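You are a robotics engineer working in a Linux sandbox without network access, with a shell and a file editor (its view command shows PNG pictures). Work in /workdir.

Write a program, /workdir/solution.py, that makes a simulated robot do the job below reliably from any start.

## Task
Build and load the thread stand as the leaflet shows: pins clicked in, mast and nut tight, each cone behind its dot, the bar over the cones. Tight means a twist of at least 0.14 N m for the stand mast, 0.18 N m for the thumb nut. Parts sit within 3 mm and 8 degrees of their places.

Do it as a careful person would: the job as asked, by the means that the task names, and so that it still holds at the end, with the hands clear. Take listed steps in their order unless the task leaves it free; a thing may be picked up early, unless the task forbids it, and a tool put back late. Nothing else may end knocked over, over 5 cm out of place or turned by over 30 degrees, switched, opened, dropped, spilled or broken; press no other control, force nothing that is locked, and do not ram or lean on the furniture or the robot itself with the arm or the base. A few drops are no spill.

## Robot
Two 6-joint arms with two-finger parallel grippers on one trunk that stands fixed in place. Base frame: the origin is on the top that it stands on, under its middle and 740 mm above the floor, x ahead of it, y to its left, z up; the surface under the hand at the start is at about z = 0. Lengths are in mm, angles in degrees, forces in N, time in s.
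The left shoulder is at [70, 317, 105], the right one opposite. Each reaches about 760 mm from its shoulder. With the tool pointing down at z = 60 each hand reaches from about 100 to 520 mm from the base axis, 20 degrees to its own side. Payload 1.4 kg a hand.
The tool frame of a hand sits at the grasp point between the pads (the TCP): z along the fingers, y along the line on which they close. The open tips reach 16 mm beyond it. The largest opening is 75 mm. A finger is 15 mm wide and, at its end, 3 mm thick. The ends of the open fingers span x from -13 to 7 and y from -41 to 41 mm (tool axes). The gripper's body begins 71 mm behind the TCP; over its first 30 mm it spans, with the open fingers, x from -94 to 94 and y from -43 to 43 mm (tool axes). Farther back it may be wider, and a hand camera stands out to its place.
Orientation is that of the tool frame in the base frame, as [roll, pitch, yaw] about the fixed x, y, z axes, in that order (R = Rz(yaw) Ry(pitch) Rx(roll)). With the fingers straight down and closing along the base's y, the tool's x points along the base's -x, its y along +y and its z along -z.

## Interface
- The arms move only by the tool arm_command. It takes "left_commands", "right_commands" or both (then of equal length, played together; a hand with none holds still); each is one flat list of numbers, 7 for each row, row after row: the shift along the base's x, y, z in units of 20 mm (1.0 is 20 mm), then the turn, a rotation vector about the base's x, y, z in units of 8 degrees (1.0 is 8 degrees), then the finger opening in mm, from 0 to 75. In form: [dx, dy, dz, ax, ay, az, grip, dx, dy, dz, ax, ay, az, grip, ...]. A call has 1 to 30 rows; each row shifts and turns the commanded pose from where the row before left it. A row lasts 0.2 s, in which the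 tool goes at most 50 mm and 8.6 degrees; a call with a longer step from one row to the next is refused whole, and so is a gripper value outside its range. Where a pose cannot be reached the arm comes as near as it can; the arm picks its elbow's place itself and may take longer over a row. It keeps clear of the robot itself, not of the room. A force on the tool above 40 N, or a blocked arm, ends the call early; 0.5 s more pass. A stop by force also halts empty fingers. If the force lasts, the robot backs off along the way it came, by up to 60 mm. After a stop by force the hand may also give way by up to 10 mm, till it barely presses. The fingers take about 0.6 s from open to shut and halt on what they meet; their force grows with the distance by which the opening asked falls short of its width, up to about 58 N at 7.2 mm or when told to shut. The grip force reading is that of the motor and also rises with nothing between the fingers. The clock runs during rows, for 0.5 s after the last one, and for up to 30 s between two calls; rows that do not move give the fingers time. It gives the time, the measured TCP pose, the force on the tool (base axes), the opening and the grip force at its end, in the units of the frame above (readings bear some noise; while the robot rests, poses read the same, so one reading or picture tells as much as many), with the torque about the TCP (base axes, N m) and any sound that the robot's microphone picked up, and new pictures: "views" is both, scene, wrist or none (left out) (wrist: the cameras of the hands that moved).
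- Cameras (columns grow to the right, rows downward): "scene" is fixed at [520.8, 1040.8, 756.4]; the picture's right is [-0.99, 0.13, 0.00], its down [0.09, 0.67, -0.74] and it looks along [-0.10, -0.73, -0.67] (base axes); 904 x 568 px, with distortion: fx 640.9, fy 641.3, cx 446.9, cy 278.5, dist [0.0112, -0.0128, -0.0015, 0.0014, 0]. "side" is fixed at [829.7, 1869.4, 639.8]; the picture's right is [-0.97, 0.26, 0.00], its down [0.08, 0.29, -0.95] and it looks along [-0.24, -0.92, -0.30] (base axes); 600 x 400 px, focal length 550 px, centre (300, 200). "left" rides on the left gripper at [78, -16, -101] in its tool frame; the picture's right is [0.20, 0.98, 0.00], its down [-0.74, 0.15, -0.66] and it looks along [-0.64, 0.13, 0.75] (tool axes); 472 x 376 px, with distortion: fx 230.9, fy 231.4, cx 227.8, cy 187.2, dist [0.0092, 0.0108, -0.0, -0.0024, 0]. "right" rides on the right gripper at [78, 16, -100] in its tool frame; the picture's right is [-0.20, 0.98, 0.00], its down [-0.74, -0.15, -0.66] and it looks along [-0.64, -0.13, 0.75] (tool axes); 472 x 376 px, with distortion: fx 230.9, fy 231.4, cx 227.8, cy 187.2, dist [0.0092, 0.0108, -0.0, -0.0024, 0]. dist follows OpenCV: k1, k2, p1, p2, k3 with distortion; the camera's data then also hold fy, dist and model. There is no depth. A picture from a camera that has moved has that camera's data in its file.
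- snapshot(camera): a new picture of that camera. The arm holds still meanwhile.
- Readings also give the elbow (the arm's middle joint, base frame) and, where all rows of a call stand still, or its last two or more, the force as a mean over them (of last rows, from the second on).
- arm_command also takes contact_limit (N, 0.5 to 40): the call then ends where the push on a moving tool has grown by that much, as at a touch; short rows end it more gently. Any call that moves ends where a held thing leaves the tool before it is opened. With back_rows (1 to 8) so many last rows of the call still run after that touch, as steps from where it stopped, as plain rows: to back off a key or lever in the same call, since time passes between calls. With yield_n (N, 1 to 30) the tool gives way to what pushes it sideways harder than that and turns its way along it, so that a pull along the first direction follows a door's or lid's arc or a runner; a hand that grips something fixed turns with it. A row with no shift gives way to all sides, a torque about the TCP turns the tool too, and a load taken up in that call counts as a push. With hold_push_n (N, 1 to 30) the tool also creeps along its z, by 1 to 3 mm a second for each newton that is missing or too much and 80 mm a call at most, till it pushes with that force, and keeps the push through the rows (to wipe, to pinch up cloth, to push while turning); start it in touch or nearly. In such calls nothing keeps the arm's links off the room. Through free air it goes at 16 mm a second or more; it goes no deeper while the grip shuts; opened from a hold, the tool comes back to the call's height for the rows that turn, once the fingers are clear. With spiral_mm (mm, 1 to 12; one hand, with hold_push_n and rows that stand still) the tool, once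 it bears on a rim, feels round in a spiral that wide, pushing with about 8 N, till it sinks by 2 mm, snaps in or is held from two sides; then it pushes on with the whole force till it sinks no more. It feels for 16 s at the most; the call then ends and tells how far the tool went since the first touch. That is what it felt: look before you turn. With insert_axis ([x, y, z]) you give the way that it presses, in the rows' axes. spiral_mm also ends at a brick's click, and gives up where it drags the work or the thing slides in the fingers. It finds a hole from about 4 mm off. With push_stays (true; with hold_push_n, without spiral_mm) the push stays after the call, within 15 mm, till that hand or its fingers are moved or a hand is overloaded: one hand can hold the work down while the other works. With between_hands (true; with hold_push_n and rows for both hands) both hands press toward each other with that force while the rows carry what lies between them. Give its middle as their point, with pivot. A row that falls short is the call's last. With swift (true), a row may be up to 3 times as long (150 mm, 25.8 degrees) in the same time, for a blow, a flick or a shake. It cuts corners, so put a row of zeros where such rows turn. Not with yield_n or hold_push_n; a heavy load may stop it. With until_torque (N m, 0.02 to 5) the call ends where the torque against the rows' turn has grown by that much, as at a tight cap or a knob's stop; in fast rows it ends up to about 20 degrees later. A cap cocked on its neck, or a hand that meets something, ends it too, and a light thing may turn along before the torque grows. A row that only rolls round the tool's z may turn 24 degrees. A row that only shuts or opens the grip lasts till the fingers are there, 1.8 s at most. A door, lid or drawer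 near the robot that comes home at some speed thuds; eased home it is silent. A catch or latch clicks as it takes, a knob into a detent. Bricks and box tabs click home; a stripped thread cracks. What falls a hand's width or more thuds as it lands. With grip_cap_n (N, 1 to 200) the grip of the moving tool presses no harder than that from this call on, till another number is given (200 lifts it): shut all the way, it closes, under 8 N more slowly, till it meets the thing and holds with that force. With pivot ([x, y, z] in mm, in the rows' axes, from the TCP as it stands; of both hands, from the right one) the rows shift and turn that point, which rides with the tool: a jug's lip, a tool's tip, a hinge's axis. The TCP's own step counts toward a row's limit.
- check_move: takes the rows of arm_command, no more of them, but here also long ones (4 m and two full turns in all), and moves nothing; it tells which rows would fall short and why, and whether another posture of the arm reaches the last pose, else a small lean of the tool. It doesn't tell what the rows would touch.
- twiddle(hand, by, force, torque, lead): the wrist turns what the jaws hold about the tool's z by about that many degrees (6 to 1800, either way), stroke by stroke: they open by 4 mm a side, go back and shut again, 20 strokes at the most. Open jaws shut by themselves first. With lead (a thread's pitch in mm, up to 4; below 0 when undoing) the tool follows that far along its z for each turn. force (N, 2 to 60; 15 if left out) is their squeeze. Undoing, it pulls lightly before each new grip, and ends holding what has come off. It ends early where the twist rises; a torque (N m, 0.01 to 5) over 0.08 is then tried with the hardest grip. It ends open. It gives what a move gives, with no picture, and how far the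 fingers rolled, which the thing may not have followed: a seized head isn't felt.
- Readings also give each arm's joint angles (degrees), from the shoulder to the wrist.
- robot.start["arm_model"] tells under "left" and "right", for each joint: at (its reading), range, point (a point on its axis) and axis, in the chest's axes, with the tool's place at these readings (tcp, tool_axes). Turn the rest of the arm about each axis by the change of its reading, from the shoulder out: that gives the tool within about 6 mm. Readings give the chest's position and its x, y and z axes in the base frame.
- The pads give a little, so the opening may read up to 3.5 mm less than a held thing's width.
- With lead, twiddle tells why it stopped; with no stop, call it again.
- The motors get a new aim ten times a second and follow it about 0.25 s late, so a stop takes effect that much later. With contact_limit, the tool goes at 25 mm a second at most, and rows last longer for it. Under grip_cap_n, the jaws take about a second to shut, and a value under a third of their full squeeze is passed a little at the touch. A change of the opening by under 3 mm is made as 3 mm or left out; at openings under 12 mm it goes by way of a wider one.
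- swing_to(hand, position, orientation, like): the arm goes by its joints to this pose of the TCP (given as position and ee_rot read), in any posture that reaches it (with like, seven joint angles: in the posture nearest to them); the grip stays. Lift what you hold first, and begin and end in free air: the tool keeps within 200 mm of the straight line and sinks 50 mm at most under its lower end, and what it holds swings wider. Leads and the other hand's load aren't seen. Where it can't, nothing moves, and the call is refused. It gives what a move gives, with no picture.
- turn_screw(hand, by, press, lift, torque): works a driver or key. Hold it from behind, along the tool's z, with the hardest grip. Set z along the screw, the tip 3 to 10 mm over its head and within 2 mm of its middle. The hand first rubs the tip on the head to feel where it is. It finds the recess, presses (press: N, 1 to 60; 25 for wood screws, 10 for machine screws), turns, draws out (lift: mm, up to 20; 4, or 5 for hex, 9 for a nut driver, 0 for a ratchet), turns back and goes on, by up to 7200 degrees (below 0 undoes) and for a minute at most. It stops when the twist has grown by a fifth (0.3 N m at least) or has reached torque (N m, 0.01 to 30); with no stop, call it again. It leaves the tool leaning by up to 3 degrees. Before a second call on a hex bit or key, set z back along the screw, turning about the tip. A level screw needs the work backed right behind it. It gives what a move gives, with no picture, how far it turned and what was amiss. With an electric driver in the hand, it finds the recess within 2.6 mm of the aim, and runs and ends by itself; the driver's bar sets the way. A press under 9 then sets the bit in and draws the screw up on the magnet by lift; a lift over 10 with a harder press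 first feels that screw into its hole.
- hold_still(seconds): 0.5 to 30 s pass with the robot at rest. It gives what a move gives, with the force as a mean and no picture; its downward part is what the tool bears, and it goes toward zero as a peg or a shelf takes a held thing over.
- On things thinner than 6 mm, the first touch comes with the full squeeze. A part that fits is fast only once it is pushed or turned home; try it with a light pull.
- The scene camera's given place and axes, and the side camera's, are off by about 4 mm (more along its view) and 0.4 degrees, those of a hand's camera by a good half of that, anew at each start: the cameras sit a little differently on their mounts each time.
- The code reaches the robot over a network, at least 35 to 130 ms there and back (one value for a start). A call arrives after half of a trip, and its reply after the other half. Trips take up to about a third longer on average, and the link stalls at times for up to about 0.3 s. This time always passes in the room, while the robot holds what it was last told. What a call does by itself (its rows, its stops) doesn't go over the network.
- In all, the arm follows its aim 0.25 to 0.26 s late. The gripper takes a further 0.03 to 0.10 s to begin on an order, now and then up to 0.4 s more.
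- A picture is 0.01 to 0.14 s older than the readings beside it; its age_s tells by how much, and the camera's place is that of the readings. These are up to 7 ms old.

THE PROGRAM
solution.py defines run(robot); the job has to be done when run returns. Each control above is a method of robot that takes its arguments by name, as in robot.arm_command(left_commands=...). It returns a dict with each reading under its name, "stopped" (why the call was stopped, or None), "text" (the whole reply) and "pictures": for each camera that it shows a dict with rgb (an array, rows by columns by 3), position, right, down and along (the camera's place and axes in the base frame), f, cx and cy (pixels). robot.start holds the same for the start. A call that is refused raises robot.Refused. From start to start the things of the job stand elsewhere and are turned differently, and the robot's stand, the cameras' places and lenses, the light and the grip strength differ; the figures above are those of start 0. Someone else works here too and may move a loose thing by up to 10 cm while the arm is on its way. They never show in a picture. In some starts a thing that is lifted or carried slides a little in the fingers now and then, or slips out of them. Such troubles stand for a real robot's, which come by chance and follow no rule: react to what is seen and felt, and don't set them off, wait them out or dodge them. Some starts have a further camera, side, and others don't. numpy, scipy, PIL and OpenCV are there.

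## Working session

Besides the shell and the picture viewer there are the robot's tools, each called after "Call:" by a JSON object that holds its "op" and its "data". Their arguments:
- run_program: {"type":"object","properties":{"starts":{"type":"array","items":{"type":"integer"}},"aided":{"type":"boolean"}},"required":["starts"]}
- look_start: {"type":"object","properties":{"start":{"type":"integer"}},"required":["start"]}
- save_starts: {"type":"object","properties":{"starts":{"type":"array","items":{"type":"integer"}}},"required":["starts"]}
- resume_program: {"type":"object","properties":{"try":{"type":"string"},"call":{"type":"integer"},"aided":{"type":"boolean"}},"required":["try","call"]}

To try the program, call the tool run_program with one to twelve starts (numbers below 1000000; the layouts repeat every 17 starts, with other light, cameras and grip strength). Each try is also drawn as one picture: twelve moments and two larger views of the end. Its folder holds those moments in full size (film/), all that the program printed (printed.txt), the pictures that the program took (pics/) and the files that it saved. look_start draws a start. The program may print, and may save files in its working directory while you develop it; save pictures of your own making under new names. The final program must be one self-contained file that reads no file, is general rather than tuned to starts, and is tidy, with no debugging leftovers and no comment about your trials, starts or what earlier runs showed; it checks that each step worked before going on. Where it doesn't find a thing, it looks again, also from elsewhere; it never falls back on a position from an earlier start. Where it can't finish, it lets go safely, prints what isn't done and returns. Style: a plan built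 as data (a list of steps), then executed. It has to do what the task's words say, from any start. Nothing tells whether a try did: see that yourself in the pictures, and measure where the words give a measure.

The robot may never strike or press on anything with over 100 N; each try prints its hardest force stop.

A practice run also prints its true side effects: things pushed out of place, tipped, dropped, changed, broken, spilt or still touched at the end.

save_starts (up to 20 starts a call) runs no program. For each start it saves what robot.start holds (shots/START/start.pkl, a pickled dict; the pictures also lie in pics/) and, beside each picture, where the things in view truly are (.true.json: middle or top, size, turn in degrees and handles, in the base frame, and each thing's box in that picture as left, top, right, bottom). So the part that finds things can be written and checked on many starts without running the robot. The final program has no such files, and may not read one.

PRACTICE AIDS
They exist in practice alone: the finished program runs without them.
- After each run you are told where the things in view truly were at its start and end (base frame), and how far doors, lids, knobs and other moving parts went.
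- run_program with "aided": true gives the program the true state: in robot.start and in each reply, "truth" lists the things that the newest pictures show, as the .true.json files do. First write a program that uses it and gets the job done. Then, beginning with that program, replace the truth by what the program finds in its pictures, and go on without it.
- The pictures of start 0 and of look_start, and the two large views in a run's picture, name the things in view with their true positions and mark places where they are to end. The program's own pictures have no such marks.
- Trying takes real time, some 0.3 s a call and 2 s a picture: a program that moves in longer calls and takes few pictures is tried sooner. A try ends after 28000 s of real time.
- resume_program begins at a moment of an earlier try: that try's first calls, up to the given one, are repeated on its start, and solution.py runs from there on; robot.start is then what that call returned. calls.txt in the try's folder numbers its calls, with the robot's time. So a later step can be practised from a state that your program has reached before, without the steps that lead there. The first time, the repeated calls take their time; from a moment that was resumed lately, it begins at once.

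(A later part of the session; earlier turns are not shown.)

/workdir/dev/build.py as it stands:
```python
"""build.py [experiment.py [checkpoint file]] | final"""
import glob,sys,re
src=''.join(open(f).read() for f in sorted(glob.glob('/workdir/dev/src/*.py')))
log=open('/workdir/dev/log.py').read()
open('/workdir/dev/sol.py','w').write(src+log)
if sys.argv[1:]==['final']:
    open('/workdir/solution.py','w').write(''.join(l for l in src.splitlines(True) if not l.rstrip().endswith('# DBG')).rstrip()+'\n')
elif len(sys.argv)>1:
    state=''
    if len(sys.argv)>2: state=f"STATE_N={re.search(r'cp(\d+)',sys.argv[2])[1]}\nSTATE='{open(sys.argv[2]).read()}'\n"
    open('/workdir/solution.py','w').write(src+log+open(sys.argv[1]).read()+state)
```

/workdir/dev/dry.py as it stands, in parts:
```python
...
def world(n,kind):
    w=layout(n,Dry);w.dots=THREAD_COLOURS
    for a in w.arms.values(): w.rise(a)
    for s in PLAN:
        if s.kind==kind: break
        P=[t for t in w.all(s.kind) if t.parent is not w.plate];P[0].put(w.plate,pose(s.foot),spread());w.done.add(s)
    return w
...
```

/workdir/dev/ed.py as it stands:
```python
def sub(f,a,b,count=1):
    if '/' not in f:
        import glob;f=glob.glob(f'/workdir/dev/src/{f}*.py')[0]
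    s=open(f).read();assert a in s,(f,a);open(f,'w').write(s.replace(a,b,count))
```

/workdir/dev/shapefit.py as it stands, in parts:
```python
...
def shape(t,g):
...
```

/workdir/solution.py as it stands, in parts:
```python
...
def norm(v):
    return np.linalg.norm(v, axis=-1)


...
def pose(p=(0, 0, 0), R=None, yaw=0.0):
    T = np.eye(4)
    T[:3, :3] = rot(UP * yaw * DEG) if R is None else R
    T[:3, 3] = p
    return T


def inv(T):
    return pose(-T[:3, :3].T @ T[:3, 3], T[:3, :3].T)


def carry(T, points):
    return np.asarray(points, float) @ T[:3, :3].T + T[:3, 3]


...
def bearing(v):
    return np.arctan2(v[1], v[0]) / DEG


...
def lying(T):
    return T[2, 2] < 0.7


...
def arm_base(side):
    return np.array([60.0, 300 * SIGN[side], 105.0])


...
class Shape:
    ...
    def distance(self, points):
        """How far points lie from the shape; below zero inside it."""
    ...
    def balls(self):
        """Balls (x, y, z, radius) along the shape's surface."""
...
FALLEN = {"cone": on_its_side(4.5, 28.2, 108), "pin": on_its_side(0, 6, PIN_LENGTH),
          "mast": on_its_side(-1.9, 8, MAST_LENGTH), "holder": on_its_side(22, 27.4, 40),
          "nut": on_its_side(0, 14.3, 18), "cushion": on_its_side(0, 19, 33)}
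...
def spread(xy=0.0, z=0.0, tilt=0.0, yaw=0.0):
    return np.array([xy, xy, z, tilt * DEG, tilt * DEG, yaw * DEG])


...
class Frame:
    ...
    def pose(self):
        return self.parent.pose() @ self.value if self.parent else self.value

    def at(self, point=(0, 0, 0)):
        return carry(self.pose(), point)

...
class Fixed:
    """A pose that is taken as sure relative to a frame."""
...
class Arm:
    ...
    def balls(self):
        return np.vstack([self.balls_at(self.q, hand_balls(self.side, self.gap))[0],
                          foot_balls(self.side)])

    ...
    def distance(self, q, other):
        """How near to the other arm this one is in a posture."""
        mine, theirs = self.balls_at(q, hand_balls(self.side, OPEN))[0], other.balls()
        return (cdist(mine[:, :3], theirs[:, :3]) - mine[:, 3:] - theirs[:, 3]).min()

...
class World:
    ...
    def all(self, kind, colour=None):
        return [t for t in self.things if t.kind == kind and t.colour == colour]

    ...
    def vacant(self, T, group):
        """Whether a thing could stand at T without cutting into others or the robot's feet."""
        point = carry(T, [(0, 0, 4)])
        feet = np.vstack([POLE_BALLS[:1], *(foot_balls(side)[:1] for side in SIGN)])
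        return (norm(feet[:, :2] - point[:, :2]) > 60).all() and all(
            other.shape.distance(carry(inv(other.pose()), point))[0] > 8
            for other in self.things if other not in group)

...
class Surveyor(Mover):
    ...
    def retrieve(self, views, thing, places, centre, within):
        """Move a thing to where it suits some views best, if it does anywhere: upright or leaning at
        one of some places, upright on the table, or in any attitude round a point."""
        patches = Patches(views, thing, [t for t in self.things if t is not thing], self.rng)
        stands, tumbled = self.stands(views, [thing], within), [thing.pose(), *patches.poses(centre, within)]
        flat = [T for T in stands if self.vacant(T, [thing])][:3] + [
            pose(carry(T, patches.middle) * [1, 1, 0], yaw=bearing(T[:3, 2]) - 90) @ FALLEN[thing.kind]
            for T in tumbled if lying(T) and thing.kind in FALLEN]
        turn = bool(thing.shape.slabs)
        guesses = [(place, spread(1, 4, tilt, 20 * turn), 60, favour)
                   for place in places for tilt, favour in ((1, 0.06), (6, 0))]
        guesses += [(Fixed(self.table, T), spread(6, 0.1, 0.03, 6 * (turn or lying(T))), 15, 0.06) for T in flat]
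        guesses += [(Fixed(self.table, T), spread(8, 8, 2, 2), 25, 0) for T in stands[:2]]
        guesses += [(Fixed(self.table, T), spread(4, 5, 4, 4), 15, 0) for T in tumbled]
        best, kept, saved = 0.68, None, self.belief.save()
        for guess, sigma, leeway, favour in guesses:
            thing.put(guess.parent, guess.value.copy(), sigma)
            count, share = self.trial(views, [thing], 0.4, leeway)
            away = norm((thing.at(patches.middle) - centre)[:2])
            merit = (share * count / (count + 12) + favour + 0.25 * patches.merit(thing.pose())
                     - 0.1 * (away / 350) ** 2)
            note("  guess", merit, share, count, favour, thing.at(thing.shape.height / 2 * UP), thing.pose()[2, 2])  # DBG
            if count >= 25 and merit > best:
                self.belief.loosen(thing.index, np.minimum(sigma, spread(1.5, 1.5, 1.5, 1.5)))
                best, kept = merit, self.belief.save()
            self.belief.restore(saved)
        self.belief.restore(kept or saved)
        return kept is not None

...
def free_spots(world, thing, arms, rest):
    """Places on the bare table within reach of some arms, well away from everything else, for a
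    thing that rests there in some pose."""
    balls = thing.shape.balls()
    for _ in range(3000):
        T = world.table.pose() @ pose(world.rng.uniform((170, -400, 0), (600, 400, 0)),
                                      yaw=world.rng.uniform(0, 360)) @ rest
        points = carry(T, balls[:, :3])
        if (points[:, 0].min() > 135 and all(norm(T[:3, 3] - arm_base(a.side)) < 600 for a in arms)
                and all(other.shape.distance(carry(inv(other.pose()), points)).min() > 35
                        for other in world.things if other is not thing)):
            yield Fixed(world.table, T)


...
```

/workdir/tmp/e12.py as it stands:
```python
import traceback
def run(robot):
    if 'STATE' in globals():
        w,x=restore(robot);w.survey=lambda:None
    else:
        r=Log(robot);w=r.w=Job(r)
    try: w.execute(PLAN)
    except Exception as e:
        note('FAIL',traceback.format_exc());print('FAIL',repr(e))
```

```bash
cd /workdir; awk '/RESULT failed the bar/{f=1} f' runs/032_start14/notes.txt | grep -v -e settle -e guess -e REVIEW | cut -c1-170 | grep -v ' look ' | head -60; ls runs/031_start14 | tr '\n' ' '; ls runs/*/log.pkl | wc -l; du -sh runs
```

```text
#1084 t2023 RESULT failed the bar at 0 mm along the row the bar is nowhere to be found
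#1090 t2032 CHECKPOINT 1090
#1091 t2032 CARRY cushion 7.91 right 40 70 0 P[384.39 -199.10 15.91][-0.04 0.05 -0.03]
#1100 t2047 closed cushion 37.00 P[-1.85 -4.68 28.55][-82.74 118.22 30.04]
#1102 t2048 inhand P[-1.91 -5.38 27.57][-82.87 118.46 29.89] 37.00 59/0.42
#1102 t2048 draw out 25.72 57.72
#1103 t2052   REPLY arm_command None ['heard: thud']
#1103 t2052 DROPPED cushion 10 20 [295.41 -49.90 96.04]
#1103 t2052 TROUBLE the cushion has slipped out of the fingers
#1109 t2061 SEEK cushion 160 False [295.48 -49.97 96.08] [-0.07 -0.02 1.00]
#1112 t2067 SEEK cushion 210 False [295.46 -49.96 96.06] [-0.07 -0.02 1.00]
#1115 t2078 SEEK cushion 260 False [295.48 -49.98 96.05] [-0.07 -0.02 1.00]
#1118 t2087 SEEK cushion 310 False [295.48 -49.97 96.06] [-0.07 -0.02 1.00]
#1121 t2096 SEEK cushion 360 True [209.78 7.86 15.44] [-0.22 0.63 0.74]
#1126 t2108 SEEK cushion 410 True [211.46 7.76 13.62] [-0.28 0.61 0.74]
#1127 t2108 CARRY cushion 7.93 right 40 0 0 P[384.42 -199.10 15.91][-0.04 0.05 -0.03]
#1130 t2126 TROUBLE the cushion is not where it was
#1135 t2133 SEEK cushion 160 True [206.89 15.24 14.89] [0.02 -0.15 0.99]
#1141 t2153 SEEK cushion 210 False [206.88 15.24 14.89] [0.02 -0.15 0.99]
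#1144 t2163 SEEK cushion 260 True [208.40 9.91 19.00] [0.11 0.99 0.00]
#1149 t2176 SEEK cushion 310 True [207.87 9.49 19.00] [0.17 0.99 -0.00]
#1150 t2176 CARRY cushion 7.41 left -95 180 180 P[230.20 258.70 19.00][-84.95 57.61 84.95]
#1153 t2197 TROUBLE the cushion is not where it was
#1158 t2204 SEEK cushion 160 False [206.94 9.27 19.17] [0.16 0.99 0.00]
#1161 t2214 SEEK cushion 210 False [206.94 9.27 19.17] [0.16 0.99 0.00]
#1164 t2224 SEEK cushion 260 True [207.03 21.62 32.86] [0.07 -0.56 -0.82]
#1168 t2234 SEEK cushion 310 True [202.34 7.92 24.90] [0.60 0.76 -0.25]
#1173 t2247 SEEK cushion 360 True [202.82 7.70 25.28] [0.58 0.77 -0.29]
#1174 t2247 CARRY cushion 7.65 left 100 0 0 P[203.47 260.75 19.00][58.40 75.58 -58.40]
#1177 t2271 TROUBLE the cushion is not where it was
#1182 t2277 SEEK cushion 160 False [202.20 8.86 24.54] [0.57 0.77 -0.30]
#1185 t2286 SEEK cushion 210 False [202.20 8.88 24.54] [0.57 0.77 -0.30]
#1188 t2294 SEEK cushion 260 False [202.20 8.88 24.54] [0.57 0.77 -0.30]
#1191 t2307 SEEK cushion 310 True [206.20 6.53 37.26] [0.04 0.64 -0.77]
#1196 t2319 SEEK cushion 360 True [212.18 3.08 19.00] [-0.18 0.98 0.00]
#1201 t2333 SEEK cushion 410 True [212.66 11.39 14.80] [-0.39 0.49 0.78]
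#1202 t2333 CARRY cushion 7.90 right 40 350 0 P[384.44 -199.02 15.91][-0.04 0.05 -0.03]
#1205 t2350 TROUBLE the cushion is not where it was
#1210 t2357 SEEK cushion 160 False [212.89 11.31 14.02] [-0.42 0.49 0.76]
#1213 t2365 SEEK cushion 210 False [212.93 11.30 14.02] [-0.42 0.49 0.76]
#1216 t2376 SEEK cushion 260 False [212.93 11.29 14.02] [-0.42 0.49 0.76]
#1219 t2387 SEEK cushion 310 True [212.81 10.92 16.68] [-0.49 0.42 0.77]
#1224 t2400 SEEK cushion 360 True [207.69 9.81 19.00] [0.24 0.97 0.00]
#1225 t2400 CARRY cushion 5.20 right 85 0 0 P[197.37 -234.24 19.00][-43.52 82.16 43.52]
#1228 t2422 TROUBLE the cushion is not where it was
#1233 t2428 SEEK cushion 160 False [206.92 9.73 18.89] [0.23 0.97 -0.00]
#1236 t2436 SEEK cushion 210 False [206.92 9.74 18.89] [0.23 0.97 -0.00]
#1239 t2445 SEEK cushion 260 False [206.92 9.74 18.89] [0.23 0.97 -0.00]
#1242 t2456 SEEK cushion 310 False [206.93 9.74 18.90] [0.23 0.97 -0.00]
#1245 t2468 SEEK cushion 360 True [212.80 15.71 11.36] [-0.37 0.06 0.93]
#1250 t2481 SEEK cushion 410 True [212.10 16.72 12.77] [-0.36 -0.02 0.93]
#1251 t2481 CARRY cushion 7.86 right 40 260 0 P[384.43 -199.02 15.91][-0.04 0.05 -0.04]
#1259 t2503 closed cushion 37.00 P[1.12 6.89 27.51][113.95 95.78 -41.38]
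#1261 t2504 inhand P[1.74 9.95 24.76][113.63 95.76 -41.84] 37.00 55/0.53
#1261 t2504 draw out 40.11 63.00
#1263 t2510 inhand P[1.76 9.75 24.61][113.73 95.81 -41.78] 37.00 55/0.45
#1265 t2512 inhand P[1.78 9.55 24.53][113.92 95.90 -41.65] 37.00 56/0.45
#1268 t2516 inhand P[1.80 9.44 23.88][113.94 95.93 -41.69] 37.00 54/0.48
#1268 t2516 probe cushion (0, 0) [0.27 0.99 7.38] [6.71 0.94 6.15] [7.73 0.88 8.27] 10.90
#1272 t2522 inhand P[1.80 9.44 32.15][113.94 95.94 -41.69] 37.00 40/0.23
belief.pkl calls.txt cp182.txt cp215.txt cp245.txt cp278.txt cp330.txt cp358.txt cp386.txt cp414.txt cp471.txt cp651.txt cp7.txt cp721.txt cp771.txt cp814.txt cp875.txt film.png notes.txt printed.txt solution.py 35
1.2G	runs
```

```bash
cd /workdir; ls -la runs/*/log.pkl | awk '{print $5,$9}' | tr '\n' ' ' | cut -c1-1500; echo; cat runs/02[678]_start*/notes.txt | grep TROUBLE | cut -d' ' -f4- | sort | uniq -c; sed -n 150,279p dev/src/50_world.py; cat dev/log.py | head -70
```

```text
19824490 runs/004_start1/log.pkl 10706819 runs/005_start0/log.pkl 10703893 runs/005_start1/log.pkl 4877089 runs/005_start11/log.pkl 4876646 runs/005_start12/log.pkl 10706816 runs/005_start14/log.pkl 10705587 runs/005_start15/log.pkl 10705093 runs/005_start2/log.pkl 10705786 runs/005_start4/log.pkl 4876579 runs/005_start5/log.pkl 10702641 runs/005_start6/log.pkl 10705897 runs/005_start8/log.pkl 10702947 runs/005_start9/log.pkl 11800886 runs/006_start1/log.pkl 692425 runs/007_start1/log.pkl 6899456 runs/008_start1/log.pkl 670326 runs/009_start1/log.pkl 13381579 runs/010_start1/log.pkl 1194552 runs/011_start1/log.pkl 2240535 runs/012_start1/log.pkl 7162376 runs/013_start1/log.pkl 7496619 runs/014_start1/log.pkl 28184993 runs/015_start1/log.pkl 31791153 runs/016_start1/log.pkl 2615191 runs/017_start1/log.pkl 4876585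 runs/019_start5/log.pkl 11319746 runs/020_start11/log.pkl 11318865 runs/020_start12/log.pkl 3335949 runs/021_start14/log.pkl 12872011 runs/022_start11/log.pkl 20260726 runs/022_start12/log.pkl 8095880 runs/022_start29/log.pkl 9166417 runs/022_start32/log.pkl 33213040 runs/024_start5/log.pkl 39317174 runs/025_start35/log.pkl 

      7 no arm can bring the cushion to its place
      9 no arm can bring the mast to its place
      3 the bar has slipped out of the fingers
      1 the blue cone has slipped out of the fingers
      2 the blue cone is not where it was
      1 the cushion does not sit right
      2 the cushion is not where it was
      1 the holder has slipped out of the fingers
      6 the holder is not where it was
      1 the mast has gone down beside its stud
      2 the mast has slipped out of the fingers
      1 the mast is not where it was
      2 the mast is nowhere to be found
      1 the nut did not find its way in
      1 the nut does not get tight
      2 the nut is not where it was
      2 the nut is nowhere to be found
      1 the pin is not where it was
      1 the right arm does not reach that far
      1 the yellow cone has slipped out of the fingers
      1 the yellow cone is not where it was
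                self.reconsider(view, group, arm.joints, 3 * np.tile(Joints.PLAY, 2), 0.2)
            view.camera = Fixed(self.table, view.pose())
        if not any(t.parent is self.plate and t.kind == "holder" for t in self.things):
            self.vet_leaflet(view)
        note("look", name, view)  # DBG
        return view

    def vet_leaflet(self, view):
        """Stop using the leaflet as a landmark if a clear view of it does not bear its place out."""
        for leaflet in self.all("leaflet"):
            count, share = view.support.get(leaflet, (0, 0))
            if count >= 40 and share < 0.5:
                leaflet.plainness = 0

    def follow_slide(self, view, arm):
        """Fit the held thing as it is believed to sit in the hand, and as it would after a slide."""
        thing, saved = arm.held, self.belief.save()
        before = thing.value  # DBG
        (count, share), = self.match(view, [thing], 0.4)
        first = share  # DBG
        best, merit, points = self.belief.save(), max(share, 0.5), count * share + 2.5
        ways = (spread(z=3), 0.06), (spread(2, 3, 3, 3 * bool(thing.shape.slabs)), 0.14)
        for (sigma, handicap), slide in itertools.product(ways, SLIDES):
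            if merit + handicap < 1:
                self.belief.restore(saved)
                thing.value = thing.value @ pose((arm.slide() - slide) * UP)
                self.belief.loosen(thing.index, sigma)
                self.centre_in_hand(arm)
                (count, share), = fit(self.belief, view, [thing], self.things)
                if share - handicap > merit and count * share > points and arm.slide() > -4:
                    best, merit, view.support[thing] = self.belief.save(), share - handicap, (count, share)
        self.belief.restore(best)
        if view.support[thing][1] != first: note("SLID", thing.name, first, view.support[thing][1], arm.slide(), inv(before) @ thing.value)  # DBG

    def reconsider(self, view, group, frame, sigma, gain):
        """Take a frame to have shifted if a group of things then suits a view clearly better."""
        saved, (count, share) = self.belief.save(), overall([view.support[t] for t in group])
        needed, points = max(share + gain, 0.62), count * share + 2.5
        self.belief.loosen(frame.index, sigma)
        support = fit(self.belief, view, group, self.things, needed)
        count, share = overall(support)
        if share >= needed and count * share > points:
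            note("RECONSIDERED", type(frame).__name__, needed, share)  # DBG
            view.support.update(zip(group, support))
        else:
            self.belief.restore(saved)

    def centre_in_hand(self, arm):
        """Learn that the pads hold the thing midway between them and square to them."""
        thing = arm.held
        pinch = carry(inv(thing.value), (0, 0, 0))
        points = [(0, 0, pinch[2] - 40), (0, 0, pinch[2] + 40)]
        if thing.shape.slabs:
            points += [(0, 40, pinch[2])]
        across = thing.value[1, :3]
        slopes = np.zeros((len(points), len(self.belief.cov)))
        slopes[:, thing.index] = [np.r_[across, np.cross(p, across)] for p in points]
        self.belief.observe(slopes, -carry(thing.value, points)[:, 1], 0.4)

    def match(self, view, group, needed, leeway=1000.0):
        support = fit(self.belief, view, group, self.things, needed, leeway) if group else []
        view.support.update(zip(group, support))
        return support

    def trial(self, views, group, needed=0.55, leeway=10.0):
        """Fit a group to views; returns its number of visible outline points and the share of
        them that lie on edges, both counted over the views that show it best."""
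        ranked = sorted(views, key=lambda view: -len(Edges(view, group, self.things)))[:3]
        for view in ranked:
            self.match(view, group, needed, leeway)
        return overall([s for view in ranked for s in Edges(view, group, self.things).support()])

    def best_of(self, views, group, poses, needed=0.62, enough=0.85):
        """Move the first of a group to that one of the poses from which the group fits best."""
        best, kept, saved = needed, None, self.belief.save()
        for T in poses:
            group[0].put(self.table, inv(self.table.pose()) @ T,
                         spread(40, 0.1, 0.03, 4 * bool(group[0].shape.slabs)))
            count, share = self.trial(views, group)
            if count >= 25 and share > best:
                best, kept = share, self.belief.save()
            self.belief.restore(saved)
            if best > enough:
                break
        if kept:
            self.belief.restore(kept)
        return kept is not None

    def vacant(self, T, group):
        """Whether a thing could stand at T without cutting into others or the robot's feet."""
        point = carry(T, [(0, 0, 4)])
        feet = np.vstack([POLE_BALLS[:1], *(foot_balls(side)[:1] for side in SIGN)])
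        return (norm(feet[:, :2] - point[:, :2]) > 60).all() and all(
            other.shape.distance(carry(inv(other.pose()), point))[0] > 8
            for other in self.things if other not in group)

    def stands(self, views, group, within):
        """Poses on the table, that near to its old one, that suit the first of a group."""
        thing, search = group[0], Search(views, [t for t in self.things if t not in group])
        return [T for T in search.places(thing.kind, thing.colour)
                if norm(T[:2, 3] - thing.at()[:2]) < within]

    def locate(self, views, thing, within=np.inf):
        """Look for a thing that stands on the table; it keeps its old place if it is not found."""
        group = [thing] + [t for t in self.things if t.rides_on(thing)]
        if thing.kind == "rack":
            known = [thing.pose()] if thing is self.rack else []
            return self.best_of(views, group, known + Search(views, []).racks(), 0.5, 0.65)
        poses = [T for T in self.stands(views, group, within) if self.vacant(T, group)]
        if thing.kind == "plate":
            return self.best_of(views, group, [T @ pose(yaw=yaw) for T in poses[:2] for yaw in (0, 180)],
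                                0.65, 1)
        return self.best_of(views, group, poses[:5])

    def discover(self, views, kind, colour=None, riders=()):
        """Add a thing, with those that ride on it, if the views show one."""
        count = len(self.things)
        thing = self.add(kind, self.table, pose((0, 0, -500)), spread(), colour)
        for rider, value, sigma in riders:
            self.add(rider, thing, value, sigma)
        if self.locate(views, thing):
            return thing
        while len(self.things) > count:
            gone = self.things.pop()
            for view in views:
                view.support.pop(gone, None)
            self.belief.drop_last()
        return None




import pickle, time, io, base64, zlib
np.set_printoptions(precision=2,suppress=True,linewidth=200)
LOG=None
def fmt(a):
    if isinstance(a,View): return ' '.join(f'{t.kind[:3]}{n}/{s:.1f}' for t,(n,s) in a.support.items() if n>12)
    if isinstance(a,float): return '%.2f'%a
    if isinstance(a,np.ndarray) and a.shape==(4,4): return 'P'+fmt(a[:3,3])+fmt(rotvec(a[:3,:3])/DEG)
    if isinstance(a,np.ndarray): return '['+' '.join('%.2f'%x for x in a.ravel())+']'
    return str(a)
def note(*a):
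    if LOG is None: return
    LOG.txt.write(f'#{LOG.n} t{LOG.t:.0f} '+' '.join(map(fmt,a))+'\n');LOG.txt.flush()
    if isinstance(a[0],str) and a[0]=='look' and LOG.w is not None:
        pickle.dump((LOG.n,a[1],a[2].pose(),[(t.kind,t.colour,t.pose()) for t in LOG.w.things]),LOG.bel);LOG.bel.flush()
class Log:
    def __init__(s,robot,n=0):
        global LOG;LOG=s
        s.r=robot;s.start=robot.start;s.Refused=robot.Refused;s.f=open('log.pkl','wb');s.n=n;s.t=0;s.w=None
        s.txt=open('notes.txt','w');s.bel=open('belief.pkl','wb')
        pickle.dump(('start',{},robot.start,n),s.f)
    def __getattr__(s,name):
        def f(**k):
            r=getattr(s.r,name)(**k);s.n+=1;s.t=r.get('t',s.t);s.last=r
            pickle.dump((name,k,r,s.n),s.f);s.f.flush()
            extra=[l for l in r.get('text','').split('\n') if l.strip() and not re.match(r'(t:|left_|right_|chest|stops so far|(left|right) joints allow)',l)]
            if name!='snapshot' and (r.get('stopped') or extra): note('  REPLY',name,r.get('stopped'),extra)
            return r
        return f
class _P(pickle.Pickler):
    def persistent_id(s,o):
        if isinstance(o,type) and globals().get(o.__name__) is o and o.__name__!='Rotation': return o.__name__
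        if o is LOG: return 'LOG'
class _U(pickle.Unpickler):
    def persistent_load(s,n): return globals()[n]
def checkpoint(w,**extra):
    w.__dict__.pop("survey",None)
    b=io.BytesIO();_P(b).dump((w,extra));open(f'cp{LOG.n}.txt','w').write(base64.b64encode(zlib.compress(b.getvalue())).decode());note('CHECKPOINT',LOG.n)
def restore(robot):
    Log(robot,STATE_N);w,extra=_U(io.BytesIO(zlib.decompress(base64.b64decode(STATE)))).load();LOG.w=w
    for t in w.things:
        t.shape=cone_shape(t.colour) if t.kind=='cone' else plate_shape(w.dots) if t.kind=='plate' else SHAPES[t.kind]
    return w,extra
def status(w,arm,tag=''):
    T,P,A=[x[0] for x in forward(arm.side,arm.q)];tau=np.cross(A,T[:3,3]-P)@arm.force/1000+A@arm.torque
    rel=inv(w.plate.pose())@arm.held.pose() if arm.held else inv(w.plate.pose())@arm.tool.pose()
    note(tag,'foot',rel[:3,3],'axis',rel[:2,2]/DEG,'lag',arm.aim-arm.q,'F',arm.force,'T',arm.torque,'gap',arm.gap,'plate',w.plate.at()[:2],bearing(w.plate.pose()[:3,0]))
```

```bash
cd /workdir; python3 - <<'E'
import sys; sys.path.insert(0,'dev')
from ed import sub
sub('50','''    def stands(self, views, group, within):''','''    def room_round(self, thing, T):
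        """About how far a thing at some pose is from the nearest other one."""
        points = carry(T, thing.shape.balls()[:, :3])
        return min(other.shape.distance(carry(inv(other.pose()), points)).min()
                   for other in self.things if other is not thing)

    def stands(self, views, group, within):''')
sub('70','''    balls = thing.shape.balls()
    for _ in range(3000):''','''    points = thing.shape.balls()[:, :3]
    for _ in range(3000):''')
sub('70','''        points = carry(T, balls[:, :3])
        if (points[:, 0].min() > 135 and all(norm(T[:3, 3] - arm_base(a.side)) < 600 for a in arms)
                and all(other.shape.distance(carry(inv(other.pose()), points)).min() > 35
                        for other in world.things if other is not thing)):
''','''        if (carry(T, points)[:, 0].min() > 135 and all(norm(T[:3, 3] - arm_base(a.side)) < 600 for a in arms)
                and world.room_round(thing, T) > 35):
''')
sub('65','''        one of some places, upright on the table, or in any attitude round a point."""''','''        one of some places, upright on the table, or in any attitude round a point. What stood is
        likely to stand still, and nothing leans or hovers by itself."""''')
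sub('65','''        flat = [T for T in stands if self.vacant(T, [thing])][:3] + [
            pose(carry(T, patches.middle) * [1, 1, 0], yaw=bearing(T[:3, 2]) - 90) @ FALLEN[thing.kind]
            for T in tumbled if lying(T) and thing.kind in FALLEN]
        turn = bool(thing.shape.slabs)
''','''        upright = [T for T in stands if self.vacant(T, [thing])][:3]
        flat = [pose(carry(T, patches.middle) * [1, 1, 0], yaw=bearing(T[:3, 2]) - 90) @ FALLEN[thing.kind]
                for T in tumbled if lying(T) and thing.kind in FALLEN]
        turn, stood = bool(thing.shape.slabs), thing.at()[2] < 3 and not lying(thing.pose())
''')
sub('65','''        guesses += [(Fixed(self.table, T), spread(6, 0.1, 0.03, 6 * (turn or lying(T))), 15, 0.06) for T in flat]
''','''        guesses += [(Fixed(self.table, T), spread(6, 0.1, 0.03, 6 * turn), 15, 0.06 + 0.08 * stood)
                    for T in upright]
        guesses += [(Fixed(self.table, T), spread(6, 0.1, 0.03, 6), 15, 0.06) for T in flat]
''')
sub('65','''            merit = (share * count / (count + 12) + favour + 0.25 * patches.merit(thing.pose())
                     - 0.1 * (away / 350) ** 2)
''','''            hovers = not favour and self.room_round(thing, thing.pose()) > 20
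            merit = (share * count / (count + 12) + favour + 0.25 * patches.merit(thing.pose())
                     - 0.1 * (away / 350) ** 2 - 0.12 * hovers)
''')
sub('65','likely to stand still,','likely to be standing,')
E
python3 dev/build.py; python3 dev/build.py tmp/e12.py; python3 dev/lint.py solution.py; cat dev/lint.py | head -30; cat dev/dry.py | head -30; awk 'length>110' dev/src/*.py | wc -l; cp -r dev/src bak/src_033
```

```text
undefined STATE_N 2688
undefined STATE 2688
import ast,sys,builtins,re,collections
src=open(sys.argv[1]).read();t=ast.parse(src)
defined=set(dir(builtins));attrs=set();used=collections.Counter()
for n in ast.walk(t):
    if isinstance(n,(ast.FunctionDef,ast.ClassDef)): defined.add(n.name);attrs.add(n.name)
    if isinstance(n,ast.Name) and not isinstance(n.ctx,ast.Load): defined.add(n.id);attrs.add(n.id)
    if isinstance(n,ast.arg): defined.add(n.arg)
    if isinstance(n,ast.alias): defined.add((n.asname or n.name).split('.')[0])
    if isinstance(n,ast.ExceptHandler) and n.name: defined.add(n.name)
    if isinstance(n,ast.Attribute) and not isinstance(n.ctx,ast.Load): attrs.add(n.attr)
for n in ast.walk(t):
    if isinstance(n,ast.Name) and isinstance(n.ctx,ast.Load):
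        used[n.id]+=1
        if n.id not in defined: print('undefined',n.id,n.lineno)
    if isinstance(n,ast.Attribute) and isinstance(n.ctx,ast.Load):
        used[n.attr]+=1
        if isinstance(n.value,ast.Name) and n.value.id in('self','arm','reach','thing','world','grip','step') and n.attr not in attrs: print('attr?',n.attr,n.lineno)
fn={n.name:n for c in t.body if isinstance(c,ast.ClassDef) for n in c.body if isinstance(n,ast.FunctionDef)}
top={n.name:n for n in t.body if isinstance(n,ast.FunctionDef)}
for n in ast.walk(t):
    if isinstance(n,ast.Call) and not any(isinstance(a,ast.Starred) for a in n.args):
        f,k=None,0
        if isinstance(n.func,ast.Attribute) and isinstance(n.func.value,ast.Name) and n.func.value.id=='self' and n.func.attr in fn: f,k=fn[n.func.attr],1
        if isinstance(n.func,ast.Name) and n.func.id in top: f=top[n.func.id]
        if f and not f.args.vararg and f.name not in('pose','balls','outline','tool','nudge'):
            hi=len(f.args.args)-k;lo=hi-len(f.args.defaults)
            if len(n.args)>hi or len(n.args)+len(n.keywords)<lo: print('args?',f.name,n.lineno)
if len(sys.argv)>2:
    print('unused:',[a for a in attrs if not used[a] and not a.startswith('_')])
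    print('long lines',[i+1 for i,l in enumerate(src.split('\n')) if len(l)>105])
"""kinematic dry run of the job: no robot, no pictures"""
import sys;sys.path.insert(0,'/workdir/dev')
from tw import *
import sol,collections
class V:
    support=collections.defaultdict(lambda:(100,1.0))
class Dry(Job):
    trace=''
    def play(s,arm,ends,**o):
        s.busy=arm;arm.aim=arm.q=np.array(ends[-1]);arm.joints.q=arm.q
        arm.gap=max(arm.grip,s.width) if arm.grip==0 else arm.grip
    def follow(s,arm,path,pace=0,push=None): s.play(arm,path)
    def look(s,name,picture=None): return V()
    def review(s): return V()
    def reconsider(s,*a): pass
    def seek(s,*a): s.lost=None
    def lower(s,reach):
        super().lower(reach)
        if reach.arm.held.kind=='mast': s.steer(reach.arm,s.holding_at(reach,4.2))
    def centre_in_hand(s,arm): pass
    def close_on(s,reach,thing,sq): s.width=reach.grip.width;s.set_grip(reach.arm,0)
    def check_hold(s,arm): pass
    def click(s,reach): s.sounds="snap"
    def screw(s,*a): pass
    def inspect(s,*a): pass
    def swivel(s,bar): bar.value=pose(bar.value[:3,3])
    def choose(s,step,later):
        c=super().choose(step,later);s.trace+=f' {c.take.arm.side[0]}{c.take.lean:.0f}h{c.take.grip.height:.0f}/{c.merit:.0f}'+('' if c.put.place.parent is s.plate else '>')
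        return c
    def recover(s,t):
5
```

```bash
cd /workdir; python3 - <<'E'
import sys; sys.path.insert(0,'dev')
from ed import sub
sub('65','''        turn, stood = bool(thing.shape.slabs), thing.at()[2] < 3 and not lying(thing.pose())
''','')
sub('65','''        upright = [T for T in stands if self.vacant(T, [thing])][:3]
''','''        turn, stood = bool(thing.shape.slabs), bool(thing.at()[2] < 3 and not lying(thing.pose()))
        upright = [thing.pose()] * stood + [T for T in stands if self.vacant(T, [thing])][:3]
''')
E
python3 dev/build.py; python3 dev/build.py tmp/e12.py; python3 dev/lint.py solution.py; rm -r bak/src_033; cp -r dev/src bak/src_033; grep -n "class Fixed" -A12 dev/src/30_belief.py
```

```text
undefined STATE_N 2688
undefined STATE 2688
85:class Fixed:
86-    """A pose that is taken as sure relative to a frame."""
87-
88-    def __init__(self, parent, T):
89-        self.parent, self.value, self.twists = parent, inv(parent.pose()) @ T, parent.twists
90-
91-    def pose(self):
92-        return self.parent.pose() @ self.value
93-
94-
95-class Joints:
96-    """An arm's read angles, put right by a lasting offset and a changing play in each joint and by
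97-    an error of its base. The errors cancel at the TCP in the posture in which it was zeroed."""
```

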